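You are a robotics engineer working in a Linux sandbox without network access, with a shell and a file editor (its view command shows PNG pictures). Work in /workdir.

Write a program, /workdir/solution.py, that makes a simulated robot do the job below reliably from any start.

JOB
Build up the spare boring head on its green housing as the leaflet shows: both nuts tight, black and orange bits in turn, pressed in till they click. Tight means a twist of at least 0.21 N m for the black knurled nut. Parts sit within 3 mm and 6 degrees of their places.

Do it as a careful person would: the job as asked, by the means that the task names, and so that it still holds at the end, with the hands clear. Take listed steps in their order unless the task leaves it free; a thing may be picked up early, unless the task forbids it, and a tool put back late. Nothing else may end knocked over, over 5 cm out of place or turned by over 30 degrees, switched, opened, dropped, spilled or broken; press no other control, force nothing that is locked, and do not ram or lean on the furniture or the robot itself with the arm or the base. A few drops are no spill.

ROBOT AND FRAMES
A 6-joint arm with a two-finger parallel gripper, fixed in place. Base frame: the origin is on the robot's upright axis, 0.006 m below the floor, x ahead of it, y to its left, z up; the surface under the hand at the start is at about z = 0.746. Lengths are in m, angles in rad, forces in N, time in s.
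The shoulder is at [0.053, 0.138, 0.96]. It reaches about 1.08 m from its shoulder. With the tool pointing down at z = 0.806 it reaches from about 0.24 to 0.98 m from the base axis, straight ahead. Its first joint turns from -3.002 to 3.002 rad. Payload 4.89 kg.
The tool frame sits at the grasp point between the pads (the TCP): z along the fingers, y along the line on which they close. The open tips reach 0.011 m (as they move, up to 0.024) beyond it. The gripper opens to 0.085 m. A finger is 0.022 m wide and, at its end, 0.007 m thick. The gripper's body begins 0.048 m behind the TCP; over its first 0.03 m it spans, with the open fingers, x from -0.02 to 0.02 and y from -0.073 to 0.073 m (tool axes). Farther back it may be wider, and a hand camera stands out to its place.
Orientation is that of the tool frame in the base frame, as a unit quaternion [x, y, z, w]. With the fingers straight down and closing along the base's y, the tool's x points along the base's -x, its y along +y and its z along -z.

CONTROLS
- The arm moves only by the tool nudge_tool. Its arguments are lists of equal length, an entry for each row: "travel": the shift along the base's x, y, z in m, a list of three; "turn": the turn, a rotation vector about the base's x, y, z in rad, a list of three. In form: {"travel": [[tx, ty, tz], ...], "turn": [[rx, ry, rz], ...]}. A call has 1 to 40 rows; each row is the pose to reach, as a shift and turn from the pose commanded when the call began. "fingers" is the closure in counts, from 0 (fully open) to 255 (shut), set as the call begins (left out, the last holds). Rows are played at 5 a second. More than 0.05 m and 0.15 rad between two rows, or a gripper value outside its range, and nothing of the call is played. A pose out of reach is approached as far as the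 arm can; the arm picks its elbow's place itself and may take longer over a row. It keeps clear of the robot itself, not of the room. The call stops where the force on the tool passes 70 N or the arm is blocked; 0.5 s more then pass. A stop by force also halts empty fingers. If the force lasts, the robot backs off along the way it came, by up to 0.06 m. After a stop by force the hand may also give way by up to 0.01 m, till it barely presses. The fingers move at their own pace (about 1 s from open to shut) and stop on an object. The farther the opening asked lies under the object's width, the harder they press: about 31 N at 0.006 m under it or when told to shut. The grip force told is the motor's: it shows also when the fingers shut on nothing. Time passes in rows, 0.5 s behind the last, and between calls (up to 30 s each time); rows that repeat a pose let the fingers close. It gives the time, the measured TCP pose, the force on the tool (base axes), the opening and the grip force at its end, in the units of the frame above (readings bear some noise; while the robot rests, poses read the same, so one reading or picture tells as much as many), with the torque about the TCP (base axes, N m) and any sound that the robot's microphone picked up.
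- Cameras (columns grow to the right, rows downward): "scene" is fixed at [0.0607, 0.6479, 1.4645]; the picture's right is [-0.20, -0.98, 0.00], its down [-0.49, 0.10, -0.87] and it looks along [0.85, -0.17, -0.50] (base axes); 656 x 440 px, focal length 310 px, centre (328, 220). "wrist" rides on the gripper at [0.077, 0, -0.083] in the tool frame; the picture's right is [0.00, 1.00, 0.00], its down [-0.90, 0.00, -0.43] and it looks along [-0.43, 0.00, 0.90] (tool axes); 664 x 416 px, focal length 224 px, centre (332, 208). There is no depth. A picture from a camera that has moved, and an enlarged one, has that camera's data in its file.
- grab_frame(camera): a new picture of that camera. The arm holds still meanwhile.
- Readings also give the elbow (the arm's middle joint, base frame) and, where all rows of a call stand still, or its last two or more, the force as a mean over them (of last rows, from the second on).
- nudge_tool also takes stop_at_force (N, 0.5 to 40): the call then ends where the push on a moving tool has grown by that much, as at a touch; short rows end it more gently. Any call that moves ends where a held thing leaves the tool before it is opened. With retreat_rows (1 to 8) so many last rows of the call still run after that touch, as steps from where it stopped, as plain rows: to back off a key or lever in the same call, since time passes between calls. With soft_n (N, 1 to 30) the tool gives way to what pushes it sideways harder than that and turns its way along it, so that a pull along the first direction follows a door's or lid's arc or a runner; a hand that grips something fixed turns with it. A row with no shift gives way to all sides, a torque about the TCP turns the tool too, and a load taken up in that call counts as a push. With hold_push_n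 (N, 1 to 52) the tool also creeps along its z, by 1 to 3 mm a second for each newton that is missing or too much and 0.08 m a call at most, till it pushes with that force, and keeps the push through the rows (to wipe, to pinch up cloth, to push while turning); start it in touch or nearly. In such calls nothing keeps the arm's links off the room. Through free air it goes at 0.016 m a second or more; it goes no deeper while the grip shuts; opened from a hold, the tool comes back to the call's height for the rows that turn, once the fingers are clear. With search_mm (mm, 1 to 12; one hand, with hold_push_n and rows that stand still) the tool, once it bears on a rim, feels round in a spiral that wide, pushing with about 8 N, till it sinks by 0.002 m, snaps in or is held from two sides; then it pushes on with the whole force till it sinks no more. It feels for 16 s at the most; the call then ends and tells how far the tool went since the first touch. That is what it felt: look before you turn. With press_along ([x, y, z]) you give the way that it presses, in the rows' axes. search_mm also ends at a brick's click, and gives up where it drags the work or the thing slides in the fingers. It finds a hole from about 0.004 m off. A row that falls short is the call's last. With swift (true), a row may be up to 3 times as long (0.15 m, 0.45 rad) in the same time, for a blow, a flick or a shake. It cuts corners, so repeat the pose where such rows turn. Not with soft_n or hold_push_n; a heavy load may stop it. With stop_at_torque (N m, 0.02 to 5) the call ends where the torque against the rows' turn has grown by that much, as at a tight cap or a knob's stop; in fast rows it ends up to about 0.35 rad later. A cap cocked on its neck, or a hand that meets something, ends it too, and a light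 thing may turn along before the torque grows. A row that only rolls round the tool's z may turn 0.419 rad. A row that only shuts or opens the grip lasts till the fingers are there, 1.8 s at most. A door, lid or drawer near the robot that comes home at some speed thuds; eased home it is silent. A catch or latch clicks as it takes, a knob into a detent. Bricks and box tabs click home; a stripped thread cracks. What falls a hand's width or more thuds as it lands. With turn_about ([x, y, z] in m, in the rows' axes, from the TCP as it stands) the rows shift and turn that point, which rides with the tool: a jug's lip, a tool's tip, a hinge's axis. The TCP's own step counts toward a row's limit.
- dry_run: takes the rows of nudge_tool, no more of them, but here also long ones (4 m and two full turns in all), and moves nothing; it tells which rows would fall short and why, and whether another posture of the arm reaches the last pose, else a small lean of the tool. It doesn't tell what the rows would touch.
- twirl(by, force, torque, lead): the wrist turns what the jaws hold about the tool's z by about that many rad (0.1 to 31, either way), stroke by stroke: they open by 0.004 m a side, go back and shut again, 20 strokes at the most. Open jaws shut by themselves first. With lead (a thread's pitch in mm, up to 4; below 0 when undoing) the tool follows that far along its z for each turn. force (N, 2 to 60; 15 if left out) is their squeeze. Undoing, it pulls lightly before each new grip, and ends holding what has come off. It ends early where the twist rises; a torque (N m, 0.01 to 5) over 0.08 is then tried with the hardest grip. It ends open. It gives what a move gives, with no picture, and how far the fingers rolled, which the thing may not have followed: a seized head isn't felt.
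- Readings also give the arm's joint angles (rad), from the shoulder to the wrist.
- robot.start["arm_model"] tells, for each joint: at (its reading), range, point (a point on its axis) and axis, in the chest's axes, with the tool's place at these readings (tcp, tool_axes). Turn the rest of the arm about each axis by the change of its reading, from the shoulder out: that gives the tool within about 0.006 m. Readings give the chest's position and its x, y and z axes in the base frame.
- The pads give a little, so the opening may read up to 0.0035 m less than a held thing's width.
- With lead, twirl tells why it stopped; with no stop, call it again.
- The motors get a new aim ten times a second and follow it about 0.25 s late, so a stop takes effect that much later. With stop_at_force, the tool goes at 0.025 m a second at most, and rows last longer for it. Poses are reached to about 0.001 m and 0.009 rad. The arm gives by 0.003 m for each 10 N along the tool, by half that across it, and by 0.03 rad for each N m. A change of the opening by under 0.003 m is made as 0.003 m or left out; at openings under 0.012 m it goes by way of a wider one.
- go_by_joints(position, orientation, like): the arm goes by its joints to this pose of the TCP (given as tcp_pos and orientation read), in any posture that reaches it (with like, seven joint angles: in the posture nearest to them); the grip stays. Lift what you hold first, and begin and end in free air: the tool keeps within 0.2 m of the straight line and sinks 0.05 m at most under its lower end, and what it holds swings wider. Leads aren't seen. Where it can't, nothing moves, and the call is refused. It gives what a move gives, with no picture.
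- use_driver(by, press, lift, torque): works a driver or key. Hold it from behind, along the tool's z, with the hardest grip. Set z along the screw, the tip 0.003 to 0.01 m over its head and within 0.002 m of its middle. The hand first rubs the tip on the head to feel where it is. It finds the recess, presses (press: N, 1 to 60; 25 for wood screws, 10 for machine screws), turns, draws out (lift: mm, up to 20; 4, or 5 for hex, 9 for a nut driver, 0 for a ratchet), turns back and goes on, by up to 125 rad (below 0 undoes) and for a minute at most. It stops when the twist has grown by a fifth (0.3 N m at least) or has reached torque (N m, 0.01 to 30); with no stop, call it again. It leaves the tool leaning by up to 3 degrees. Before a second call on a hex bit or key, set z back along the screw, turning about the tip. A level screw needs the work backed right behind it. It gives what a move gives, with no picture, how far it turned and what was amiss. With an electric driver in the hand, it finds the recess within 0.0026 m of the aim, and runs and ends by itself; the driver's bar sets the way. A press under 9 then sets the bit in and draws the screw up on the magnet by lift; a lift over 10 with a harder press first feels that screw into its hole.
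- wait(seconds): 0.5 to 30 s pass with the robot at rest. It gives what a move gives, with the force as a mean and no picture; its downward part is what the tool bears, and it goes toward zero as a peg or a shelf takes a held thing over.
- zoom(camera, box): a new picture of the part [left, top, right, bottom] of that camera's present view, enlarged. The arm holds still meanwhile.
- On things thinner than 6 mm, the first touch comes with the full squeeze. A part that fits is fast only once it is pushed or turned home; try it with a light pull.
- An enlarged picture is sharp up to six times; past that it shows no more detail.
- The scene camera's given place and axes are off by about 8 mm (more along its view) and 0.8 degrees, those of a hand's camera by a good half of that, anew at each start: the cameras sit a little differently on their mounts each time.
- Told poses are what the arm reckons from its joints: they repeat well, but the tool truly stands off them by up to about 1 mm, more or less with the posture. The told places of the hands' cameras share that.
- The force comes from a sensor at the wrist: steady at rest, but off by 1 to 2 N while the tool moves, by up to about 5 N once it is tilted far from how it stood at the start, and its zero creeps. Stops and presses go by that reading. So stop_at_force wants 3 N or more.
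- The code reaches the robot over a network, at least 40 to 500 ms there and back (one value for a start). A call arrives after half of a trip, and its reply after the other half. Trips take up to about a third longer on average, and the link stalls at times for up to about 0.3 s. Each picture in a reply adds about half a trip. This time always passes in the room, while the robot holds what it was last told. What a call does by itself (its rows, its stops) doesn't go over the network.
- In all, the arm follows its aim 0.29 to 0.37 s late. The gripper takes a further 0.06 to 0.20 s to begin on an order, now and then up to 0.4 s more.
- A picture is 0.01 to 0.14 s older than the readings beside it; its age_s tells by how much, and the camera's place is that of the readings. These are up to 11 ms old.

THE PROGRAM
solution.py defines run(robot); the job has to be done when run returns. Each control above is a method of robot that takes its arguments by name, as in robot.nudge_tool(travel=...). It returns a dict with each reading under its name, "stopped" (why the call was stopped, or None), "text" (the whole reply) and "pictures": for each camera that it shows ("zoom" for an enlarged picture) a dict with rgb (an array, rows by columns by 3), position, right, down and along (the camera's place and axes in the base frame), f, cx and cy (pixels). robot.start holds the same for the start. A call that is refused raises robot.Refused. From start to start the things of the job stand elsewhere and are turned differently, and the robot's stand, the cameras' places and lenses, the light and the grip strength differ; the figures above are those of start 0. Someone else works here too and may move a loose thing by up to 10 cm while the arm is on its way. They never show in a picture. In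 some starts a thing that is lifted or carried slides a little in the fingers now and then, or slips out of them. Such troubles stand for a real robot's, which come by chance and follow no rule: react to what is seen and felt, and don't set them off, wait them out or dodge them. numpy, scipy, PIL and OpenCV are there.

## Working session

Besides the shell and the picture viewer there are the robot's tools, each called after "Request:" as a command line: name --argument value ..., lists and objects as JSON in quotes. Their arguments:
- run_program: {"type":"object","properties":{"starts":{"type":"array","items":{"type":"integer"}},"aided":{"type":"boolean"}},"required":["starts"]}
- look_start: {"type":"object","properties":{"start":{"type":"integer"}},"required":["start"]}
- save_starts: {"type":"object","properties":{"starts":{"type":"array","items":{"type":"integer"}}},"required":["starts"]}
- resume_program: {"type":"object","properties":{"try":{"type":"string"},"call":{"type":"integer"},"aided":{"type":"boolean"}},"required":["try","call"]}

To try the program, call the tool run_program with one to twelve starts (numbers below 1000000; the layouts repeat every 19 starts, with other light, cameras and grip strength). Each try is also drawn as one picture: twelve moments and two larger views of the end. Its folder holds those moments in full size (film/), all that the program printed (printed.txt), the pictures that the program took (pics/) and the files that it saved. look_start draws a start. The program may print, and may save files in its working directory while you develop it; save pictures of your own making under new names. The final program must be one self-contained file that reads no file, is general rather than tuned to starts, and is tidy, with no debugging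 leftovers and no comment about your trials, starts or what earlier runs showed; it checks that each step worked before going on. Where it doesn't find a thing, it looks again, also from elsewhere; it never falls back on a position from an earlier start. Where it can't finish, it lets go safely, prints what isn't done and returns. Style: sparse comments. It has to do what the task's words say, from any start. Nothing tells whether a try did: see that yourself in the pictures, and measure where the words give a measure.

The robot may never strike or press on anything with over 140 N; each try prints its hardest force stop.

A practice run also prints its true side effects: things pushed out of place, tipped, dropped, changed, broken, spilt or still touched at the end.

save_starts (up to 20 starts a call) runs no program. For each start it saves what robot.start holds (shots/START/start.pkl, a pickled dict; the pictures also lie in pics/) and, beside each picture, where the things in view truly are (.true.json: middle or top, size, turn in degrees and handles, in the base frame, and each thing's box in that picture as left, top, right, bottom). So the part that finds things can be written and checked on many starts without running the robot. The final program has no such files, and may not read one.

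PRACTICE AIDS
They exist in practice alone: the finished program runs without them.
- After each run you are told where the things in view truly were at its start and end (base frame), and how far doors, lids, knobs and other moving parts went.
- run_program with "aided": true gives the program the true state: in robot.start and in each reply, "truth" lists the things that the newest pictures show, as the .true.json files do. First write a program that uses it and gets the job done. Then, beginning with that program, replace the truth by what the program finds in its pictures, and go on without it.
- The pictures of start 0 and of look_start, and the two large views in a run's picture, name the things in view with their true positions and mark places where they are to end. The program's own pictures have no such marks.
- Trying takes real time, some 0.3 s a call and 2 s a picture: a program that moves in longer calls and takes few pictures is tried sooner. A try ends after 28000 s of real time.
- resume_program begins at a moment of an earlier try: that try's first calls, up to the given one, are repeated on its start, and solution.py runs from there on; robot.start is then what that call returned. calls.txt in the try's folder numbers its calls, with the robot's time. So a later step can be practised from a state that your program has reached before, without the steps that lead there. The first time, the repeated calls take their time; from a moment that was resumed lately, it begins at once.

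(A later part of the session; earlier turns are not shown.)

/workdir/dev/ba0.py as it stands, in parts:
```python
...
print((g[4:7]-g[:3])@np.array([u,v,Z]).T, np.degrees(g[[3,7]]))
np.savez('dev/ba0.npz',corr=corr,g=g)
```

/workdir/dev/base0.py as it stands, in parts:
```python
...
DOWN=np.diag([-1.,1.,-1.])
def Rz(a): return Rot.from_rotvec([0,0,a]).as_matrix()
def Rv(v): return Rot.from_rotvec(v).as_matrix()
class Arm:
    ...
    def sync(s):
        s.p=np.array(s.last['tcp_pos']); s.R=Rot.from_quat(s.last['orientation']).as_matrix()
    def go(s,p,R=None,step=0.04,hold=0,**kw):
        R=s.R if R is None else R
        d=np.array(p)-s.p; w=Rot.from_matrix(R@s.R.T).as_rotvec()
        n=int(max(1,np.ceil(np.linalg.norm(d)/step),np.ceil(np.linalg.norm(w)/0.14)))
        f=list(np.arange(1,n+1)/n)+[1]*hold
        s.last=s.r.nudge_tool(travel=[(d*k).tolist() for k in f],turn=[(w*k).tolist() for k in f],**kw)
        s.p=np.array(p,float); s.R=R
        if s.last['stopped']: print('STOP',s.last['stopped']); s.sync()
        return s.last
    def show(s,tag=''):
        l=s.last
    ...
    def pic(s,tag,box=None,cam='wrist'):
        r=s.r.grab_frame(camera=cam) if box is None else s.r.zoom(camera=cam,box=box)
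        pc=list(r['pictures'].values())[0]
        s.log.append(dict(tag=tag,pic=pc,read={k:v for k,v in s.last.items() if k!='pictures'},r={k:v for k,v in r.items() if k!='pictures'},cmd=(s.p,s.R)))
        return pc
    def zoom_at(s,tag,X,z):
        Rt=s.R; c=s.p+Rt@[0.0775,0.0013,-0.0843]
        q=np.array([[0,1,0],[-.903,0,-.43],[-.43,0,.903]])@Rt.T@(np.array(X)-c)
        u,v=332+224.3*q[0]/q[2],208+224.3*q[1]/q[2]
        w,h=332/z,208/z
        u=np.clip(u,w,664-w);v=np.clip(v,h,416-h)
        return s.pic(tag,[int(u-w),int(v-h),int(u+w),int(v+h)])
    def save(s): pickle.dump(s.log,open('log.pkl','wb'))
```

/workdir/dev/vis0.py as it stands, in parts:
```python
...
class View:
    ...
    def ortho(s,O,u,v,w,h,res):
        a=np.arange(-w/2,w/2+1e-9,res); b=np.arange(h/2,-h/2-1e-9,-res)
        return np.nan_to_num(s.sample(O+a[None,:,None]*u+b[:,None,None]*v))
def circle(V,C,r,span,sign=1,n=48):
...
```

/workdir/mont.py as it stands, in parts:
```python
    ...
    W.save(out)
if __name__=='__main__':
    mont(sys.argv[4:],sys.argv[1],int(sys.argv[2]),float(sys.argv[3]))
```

```bash
cd /workdir && python3 - <<'E'
s=open('dev/base0.py').read()
s=s.replace("""        return s.last
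    def show""","""        for k in s.last:
            if k.startswith('out of reach'): print('SHORT',s.last[k]); s.sync()
        return s.last
    def show""")
open('dev/base0.py','w').write(s)
E
cat dev/base0.py > solution.py; cat >> solution.py <<'E'
def run(robot):
    a=Arm(robot)
    y=np.radians(-92.55); u=np.array([np.cos(y),np.sin(y),0]); v=np.array([-u[1],u[0],0]); Z=np.array([0,0,1.])
    H=np.array([0.6734,0.32486,0.746])
    P=dict(sp=[.627,.448,.781],sp2=[.684,.579,.781],bush=[.65,.027,.755],nut=[.583,.717,.754],bit=[.549,.12,.795],stud=H+.112*u+.06*Z,stud2=H-.112*u+.04*Z,obit=[.693,.114,.795],mid=H+.04*Z,cov=[.543,.22,.76])
    for p,yaw,ks in [([.60,-.04,.80],1.57,('bit','obit','stud','bush','cov')),([.47,.72,.78],-.6,('nut','sp2','sp','stud2'))]:
        R=Rz(yaw)@Rv([0,-0.7,0])@DOWN
        a.go([p[0],p[1],.98],Rz(yaw)@DOWN)
        a.go(a.p,R)
        a.go(p,R,hold=2); a.show()
        a.pic('full')
        for k in ks: a.zoom_at('side_'+k,P[k],3.5)
        a.go([p[0],p[1],.98],Rz(yaw)@DOWN)
    for k in('nut','sp2','sp','mid','stud','obit','bit','bush'):
        X=np.array(P[k])
        R=Rz(-1.57)@DOWN
        a.go(np.r_[X[:2],.90]-R@[.06,0,0],R)
        a.go(np.r_[X[:2],.86]-R@[.06,0,0],R,hold=2); a.show()
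        a.pic('full')
        a.zoom_at('top_'+k,X,4)
    a.go([.6,.3,1.05],DOWN,hold=2)
    a.pic('full')
    a.go([.7,.1,1.10],Rz(-1.57)@DOWN,hold=2)
    a.pic('full')
    a.go([.7,.5,1.10],Rz(-1.57)@DOWN,hold=2)
    a.pic('full')
    a.go([.5,.55,1.10],Rz(0)@DOWN,hold=2)
    for f in (0,130,190,220,255):
        a.go(a.p,fingers=f,hold=5); a.show(f); a.pic('fing%d'%f); a.pic('fings%d'%f,[230,160,440,300],'scene')
    a.go(a.p,Rz(1.57)@DOWN,hold=2);a.pic('fings%d'%f,[230,160,440,300],'scene')
    a.save()
E
```

```text
(no output)
```

Request:
run_program --starts '[0]' --aided true

```text
start 0: the program ran to its end; ended at 80 s after 75 calls; force stops 0; side effects: none; picture: runs/006_start0/film.png
truly, at the start (base frame, m): geared spindle middle [0.768, 0.612, 0.781], turned -112.0 degrees; geared spindle middle [0.777, 0.353, 0.781], turned -75.0 degrees; geared spindle middle [0.627, 0.448, 0.781], turned -87.0 degrees; geared spindle middle [0.782, 0.689, 0.781], turned -92.0 degrees; geared spindle middle [0.684, 0.579, 0.781], turned 43.0 degrees; head cover middle [0.543, 0.33, 0.767], turned -92.0 degrees; bronze bush middle [0.819, 0.07, 0.755], turned 64.0 degrees; bronze bush middle [0.478, 0.298, 0.755], turned -97.0 degrees; bronze bush middle [0.65, 0.027, 0.755], turned 51.0 degrees; bronze bush middle [0.605, 0.26, 0.755], turned 92.0 degrees; bronze bush middle [0.769, 0.179, 0.755], turned -158.0 degrees; black knurled nut middle [0.583, 0.717, 0.754], turned 152.0 degrees; black knurled nut middle [0.781, 0.472, 0.754], turned -73.0 degrees; black boring bit middle [0.549, 0.12, 0.788], turned -92.0 degrees; orange boring bit middle [0.693, 0.114, 0.788], turned -92.0 degrees; black boring bit middle [0.597, 0.118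, 0.788], turned -92.0 degrees
truly, at the end (base frame, m): geared spindle middle [0.768, 0.612, 0.781], turned -112.0 degrees; geared spindle middle [0.777, 0.353, 0.781], turned -75.0 degrees; geared spindle middle [0.627, 0.448, 0.781], turned -87.0 degrees; geared spindle middle [0.782, 0.689, 0.781], turned -92.0 degrees; geared spindle middle [0.684, 0.579, 0.781], turned 43.0 degrees; head cover middle [0.543, 0.33, 0.767], turned -92.0 degrees; bronze bush middle [0.819, 0.07, 0.755], turned 64.0 degrees; bronze bush middle [0.478, 0.298, 0.755], turned -97.0 degrees; bronze bush middle [0.65, 0.027, 0.755], turned 51.0 degrees; bronze bush middle [0.605, 0.26, 0.755], turned 92.0 degrees; bronze bush middle [0.769, 0.179, 0.755], turned -158.0 degrees; black knurled nut middle [0.583, 0.717, 0.754], turned 152.0 degrees; black knurled nut middle [0.781, 0.472, 0.754], turned -73.0 degrees; black boring bit middle [0.549, 0.12, 0.788], turned -92.0 degrees; orange boring bit middle [0.693, 0.114, 0.788], turned -92.0 degrees; black boring bit middle [0.597, 0.118, 0.788], turned -92.0 degrees
 t 6.8 p [0.5998, -0.0395, 0.7997] err [-0.2  0.5 -0.3] rerr [ 0.0003 -0.0013  0.0003] F [0.8, 2.4, 1.3] T [-0.41, 0.14, 0.08] w 0.0852 0.0 None
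 t 19.6 p [0.4703, 0.7204, 0.7802] err [0.3 0.4 0.2] rerr [-0.0005  0.0057 -0.0038] F [2.4, -0.5, 0.3] T [0.1, 0.25, -0.11] w 0.0852 0.0 None
 t 25.5 p [0.5826, 0.6569, 0.86] err [-0.4 -0.1  0. ] rerr [-0.0014 -0.0014 -0.0008] F [0.3, 0.8, 0.1] T [-0.1, 0.05, 0.0] w 0.0852 0.0 None
 t 28.9 p [0.6836, 0.5186, 0.8598] err [-0.4 -0.4 -0.2] rerr [ 0.      0.     -0.0008] F [0.3, 0.6, 0.6] T [-0.08, 0.05, 0.0] w 0.0852 0.0 None
 t 32.1 p [0.6268, 0.3882, 0.8599] err [-0.2  0.2 -0.1] rerr [ 0.      0.     -0.0008] F [0.2, 1.1, 0.4] T [-0.15, 0.02, 0.01] w 0.0852 0.2 None
 t 37.0 p [0.6729, 0.2652, 0.8595] err [-0.5  0.3 -0.5] rerr [ 0.      0.     -0.0008] F [-0.3, 1.0, 0.4] T [-0.14, -0.04, 0.01] w 0.0852 0.0 None
 t 40.1 p [0.668, 0.1531, 0.8603] err [-0.5  0.1  0.3] rerr [ 0.      0.     -0.0008] F [0.2, 0.7, -0.4] T [-0.1, 0.03, 0.01] w 0.0852 0.0 None
 t 43.1 p [0.6929, 0.0542, 0.8598] err [-0.1  0.2 -0.2] rerr [ 0.      0.     -0.0008] F [-0.1, 1.1, 0.1] T [-0.15, -0.01, 0.01] w 0.0852 0.1 None
 t 46.3 p [0.5486, 0.0601, 0.8601] err [-0.4  0.1  0.1] rerr [ 0.      0.     -0.0008] F [0.2, 0.9, 0.5] T [-0.11, 0.04, -0.01] w 0.0852 0.1 None
 t 49.7 p [0.6494, -0.0328, 0.8602] err [-0.6  0.2  0.2] rerr [ 0.      0.     -0.0008] F [0.2, 1.1, 0.3] T [-0.14, 0.02, 0.0] w 0.0852 0.0 None
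0 t 65.8 p [0.5001, 0.5498, 1.1003] err [ 0.1 -0.2  0.3] rerr [ 0.002 -0.004  0.   ] F [0.6, 0.9, 0.5] T [-0.11, 0.08, 0.0] w 0.0852 0.0 None
130 t 68.5 p [0.5001, 0.5498, 1.1003] err [ 0.1 -0.2  0.3] rerr [ 0.002 -0.004  0.   ] F [0.5, 1.0, 0.5] T [-0.13, 0.07, 0.0] w 0.0417 0.2 None
190 t 71.0 p [0.5001, 0.5499, 1.1003] err [ 0.1 -0.1  0.3] rerr [ 0.002 -0.004  0.   ] F [0.5, 1.0, 0.4] T [-0.12, 0.07, 0.0] w 0.0216 0.0 None
220 t 73.4 p [0.5001, 0.5498, 1.1003] err [ 0.1 -0.2  0.3] rerr [ 0.002 -0.004  0.   ] F [0.5, 0.9, 0.6] T [-0.11, 0.07, 0.0] w 0.0117 0.2 None
255 t 76.1 p [0.5001, 0.5498, 1.1004] err [ 0.1 -0.2  0.4] rerr [ 0.002 -0.004  0.   ] F [0.5, 1.0, 0.6] T [-0.13, 0.07, 0.01] w 0.0 25.3 None
```

```bash
cd /workdir && cat > dev/geo1.py <<'E'
import sys; sys.path.insert(0,'dev')
from vis0 import *
L=pickle.load(open('runs/006_start0/log.pkl','rb'))
B=np.load('dev/ba0.npz'); corr=B['corr']; g=B['g']
y=g[7];u=np.array([np.cos(y),np.sin(y),0]);v=np.cross(Z,u); zt=g[2]-.026
H=np.r_[g[4:6],zt]
V={l['tag']:View(l['pic'],corr) for l in L}
def grid(im,res,step,lab,y0=0):
    im=np.clip(255*(im/255)**.6,0,255).astype(np.uint8).copy(); h,w=im.shape[:2]; o=im.copy()
    for k in range(-60,61):
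        x=int(round((w-1)/2+k*step/res)); yy=int(round((h-1)/2-(k*step-y0)/res))
        cv2.line(o,(x,0),(x,h),(255,0,0),1); cv2.line(o,(0,yy),(w,yy),(255,0,0),1)
    im=cv2.addWeighted(im,.7,o,.3,0)
    for k in range(-60,61):
        x=int(round((w-1)/2+k*step/res)); yy=int(round((h-1)/2-(k*step-y0)/res))
        cv2.putText(im,'%d'%round(k*step*1000),(x,h-3),0,.35,(255,255,0)); cv2.putText(im,'%d'%round(k*step*1000),(0,yy),0,.35,(255,255,0))
    cv2.putText(im,lab,(30,15),0,.5,(0,255,255)); return im
if __name__=='__main__':
    P=dict(sp=[.627,.448,zt+.07],bush=[.65,.027,zt+.018],nut=[.583,.717,zt+.017],obit=[.693,.114,zt+.04],stud=H+.112*u+.055*Z)
    P['sp']=circle(V['top_sp'],P['sp'],.005,.002)[0]
    print(circle(V['top_sp'],P['sp'],.005,.002))
    o=circle(V['top_nut'],P['nut'],.014,.002);print(o);P['nut']=o[0]
    o=circle(V['top_bush'],P['bush'],.015,.002,-1);print(o);P['bush']=o[0]
    top=[grid(V['top_'+k].ortho(np.array(X),u,v,.038,.038,1e-4),1e-4,.005,k) for k,X in P.items()]
    side=[]
    for k,X in P.items():
        W=V['side_'+k]; X=np.r_[X[:2],zt+.042]; d=np.cross(X-W.c,Z); d/=np.linalg.norm(d); print(k,W.c-X)
        side.append(grid(W.ortho(X,d,Z,.038,.094,1e-4),1e-4,.005,k,.042))
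    cv2.imwrite('a.png',np.vstack([np.hstack(top),np.hstack(side)])[...,::-1])
E
python3 dev/geo1.py
```

```text
(array([0.62812251, 0.44821861, 0.81553004]), np.float64(0.00595158853930335), 3e-05)
(array([0.58352442, 0.7167189 , 0.76253004]), np.float64(0.013719971154977624), np.float64(0.0001149869236422821))
(array([0.65133359, 0.02725539, 0.76353004]), np.float64(0.014482440864909832), np.float64(3.5831694823000943e-05))
sp [-0.23973459  0.32891812  0.00289752]
bush [-0.05180184 -0.16610195  0.02249943]
nut [-0.19513668  0.06041716  0.00289766]
obit [-0.09346841 -0.25284597  0.02250116]
stud [-0.06893645 -0.35181398  0.02249943]
```

View /workdir/a.png

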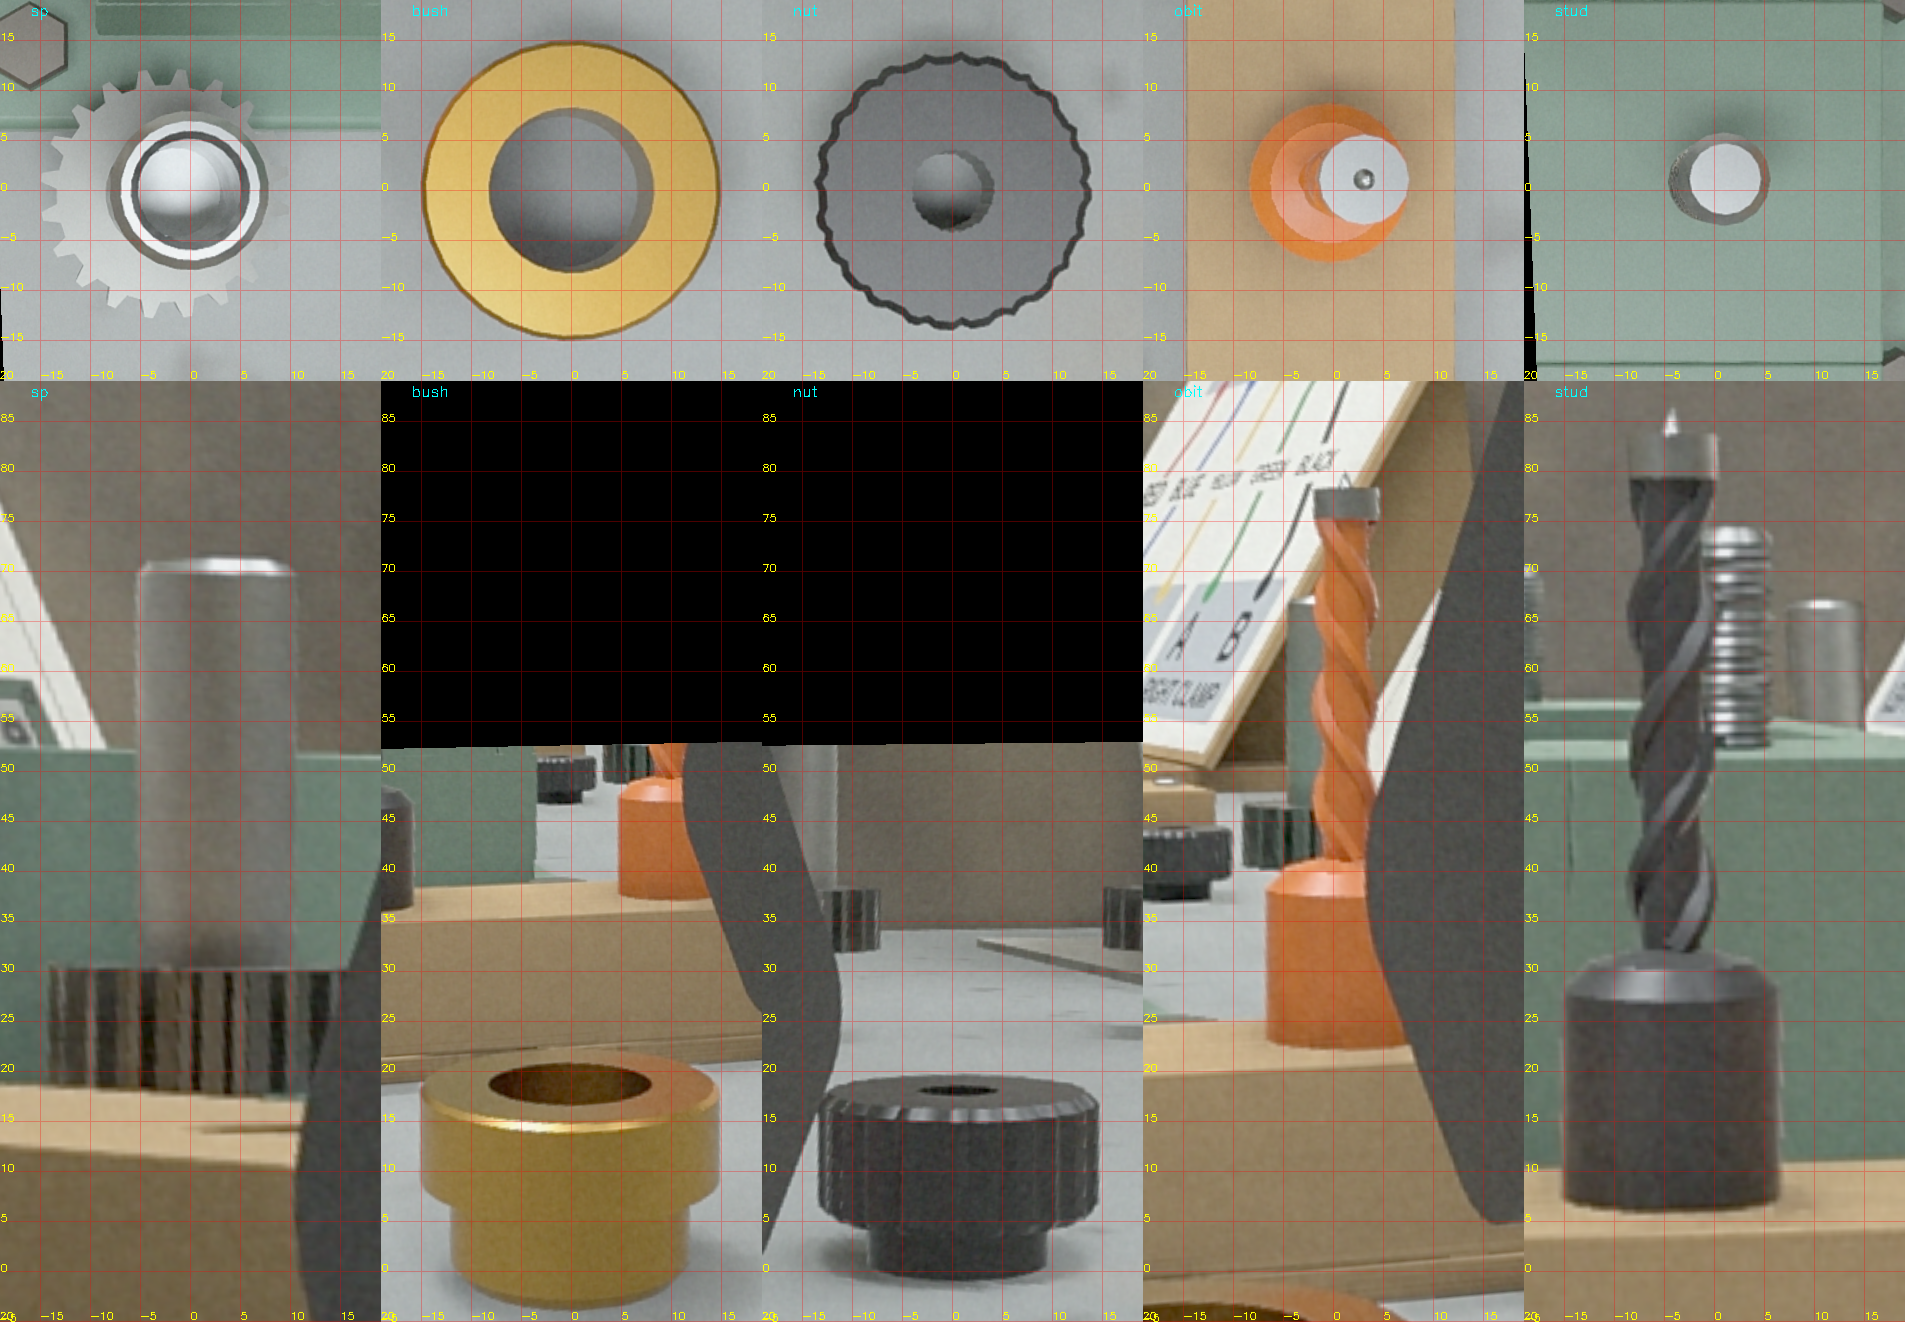

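```bash
cd /workdir && cat > dev/geo2.py <<'E'
from geo1 import *
ims=[l['pic']['rgb'][:416,:656] for l in L if l['tag'] in('fing0','fing130','fing190','fing255','fings0','fings130','fings255','side_sp2')]
cv2.imwrite('a.png',np.vstack([np.hstack(ims[i:i+3]) for i in(0,3,6)])[...,::-1])
F=[View(l['pic'],corr) for l in L if l['tag']=='full']
print([f.c.round(3) for f in F])
cv2.imwrite('b.png',np.vstack([grid(F[i].ortho(H+z*Z+.05*v,u,v,.9,.5,5e-4),5e-4,.02,'',.05) for i,z in((-3,.02),(-1,0.0))])[...,::-1])
E
PYTHONPATH=dev python3 dev/geo2.py
```

```text
Traceback (most recent call last):
  File "/workdir/dev/geo2.py", line 1, in <module>
    from geo1 import *
  File "/workdir/dev/geo1.py", line 2, in <module>
    from vis0 import *
  File "/workdir/dev/vis0.py", line 1, in <module>
    import numpy as np, cv2, pickle
ModuleNotFoundError: No module named 'cv2'
```

View /workdir/a.png

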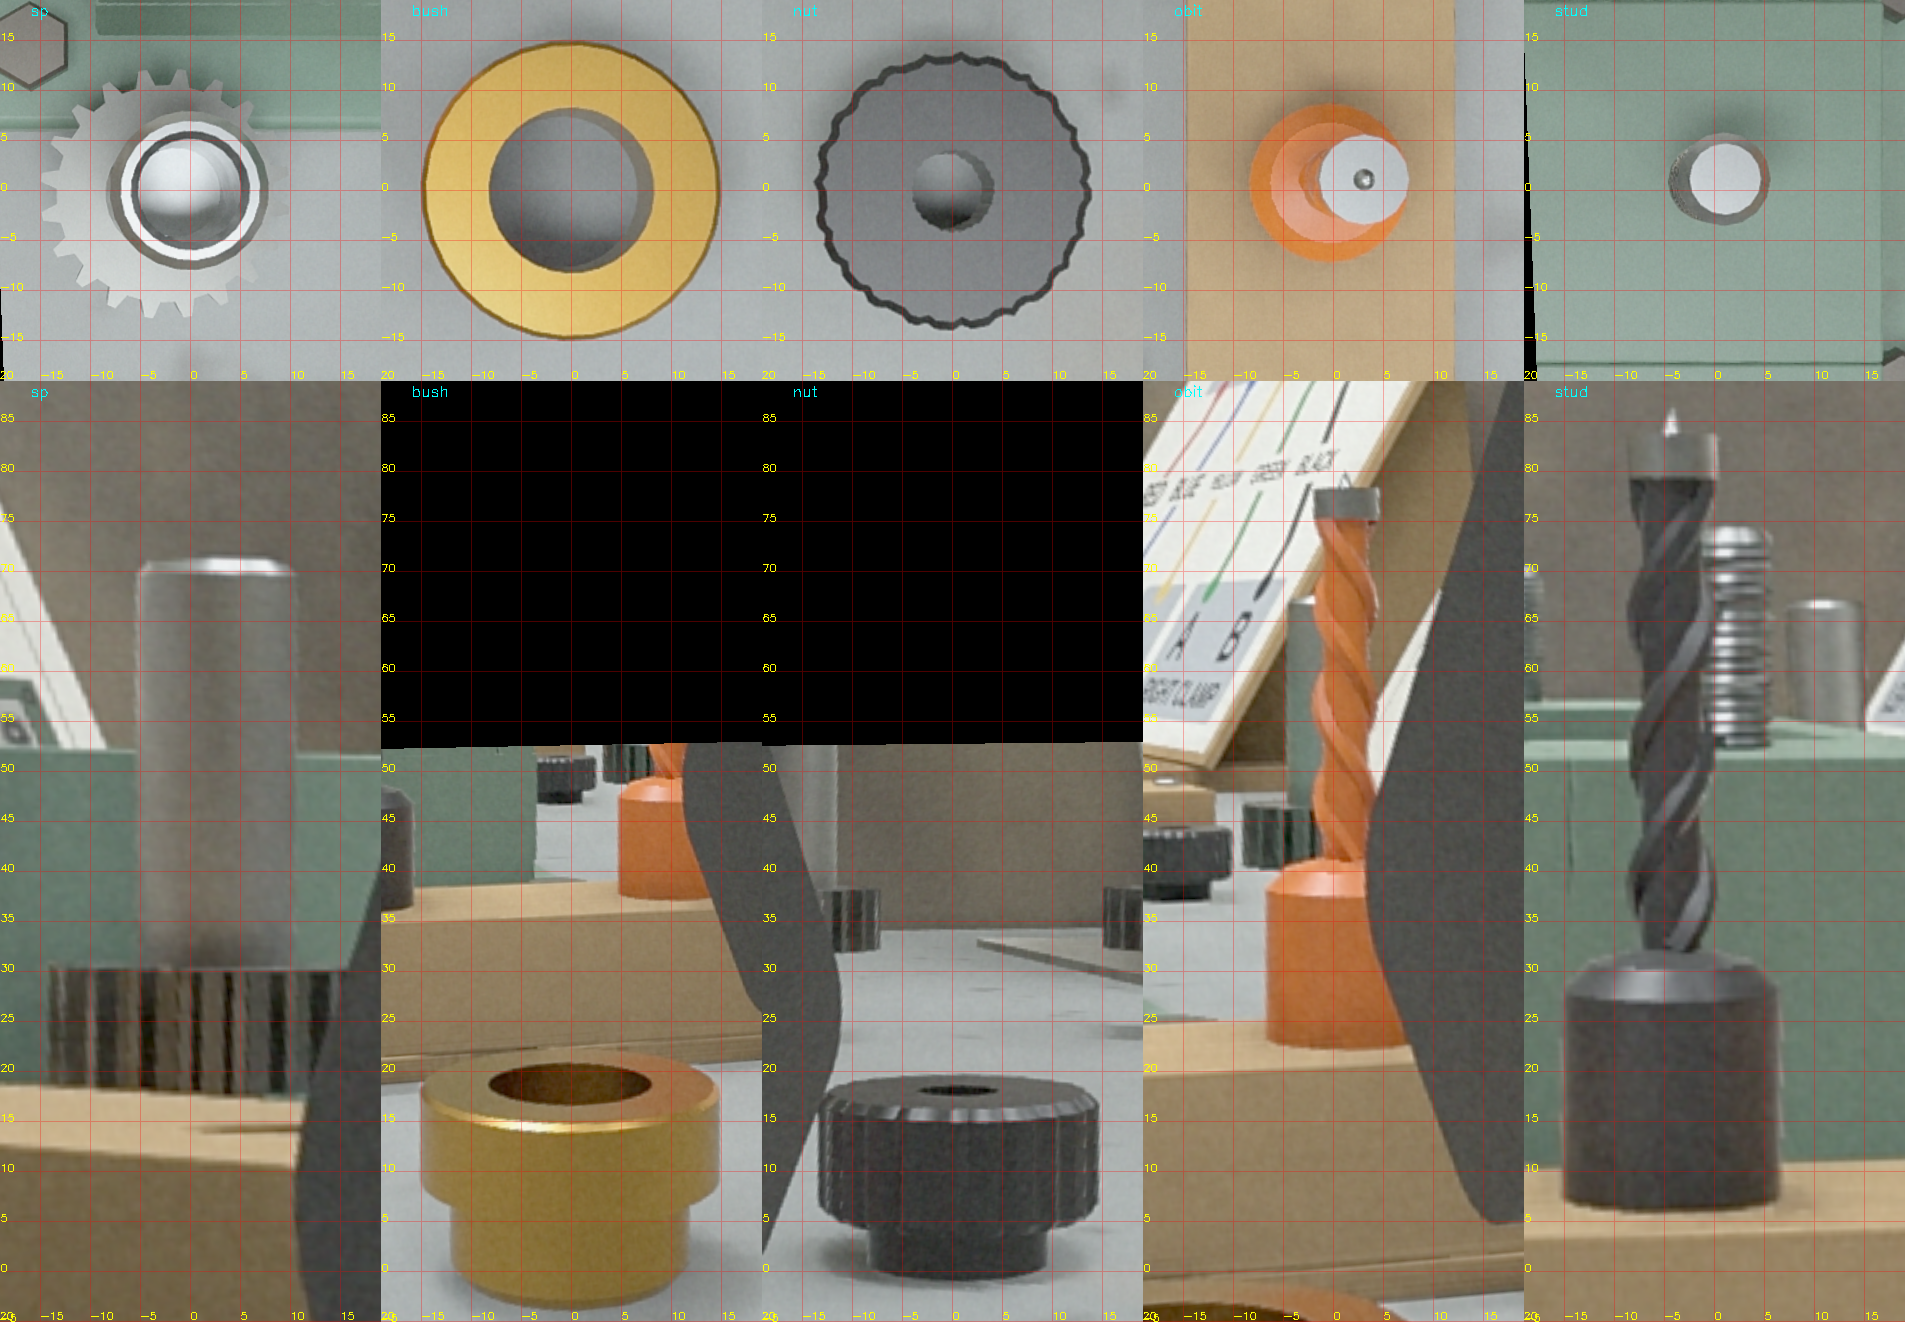

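View /workdir/b.png

```text
The path /workdir/b.png does not exist. Please provide a valid path.
```

```bash
cd /workdir && python3 dev/geo2.py
```

```text
[array([ 0.6  , -0.139,  0.81 ]), array([0.388, 0.777, 0.791]), array([0.583, 0.727, 0.932]), array([0.684, 0.588, 0.932]), array([0.627, 0.458, 0.932]), array([0.673, 0.335, 0.931]), array([0.668, 0.223, 0.932]), array([0.693, 0.124, 0.932]), array([0.549, 0.13 , 0.932]), array([0.65 , 0.037, 0.932]), array([0.53 , 0.301, 1.122]), array([0.701, 0.17 , 1.171]), array([0.7  , 0.57 , 1.171])]
```

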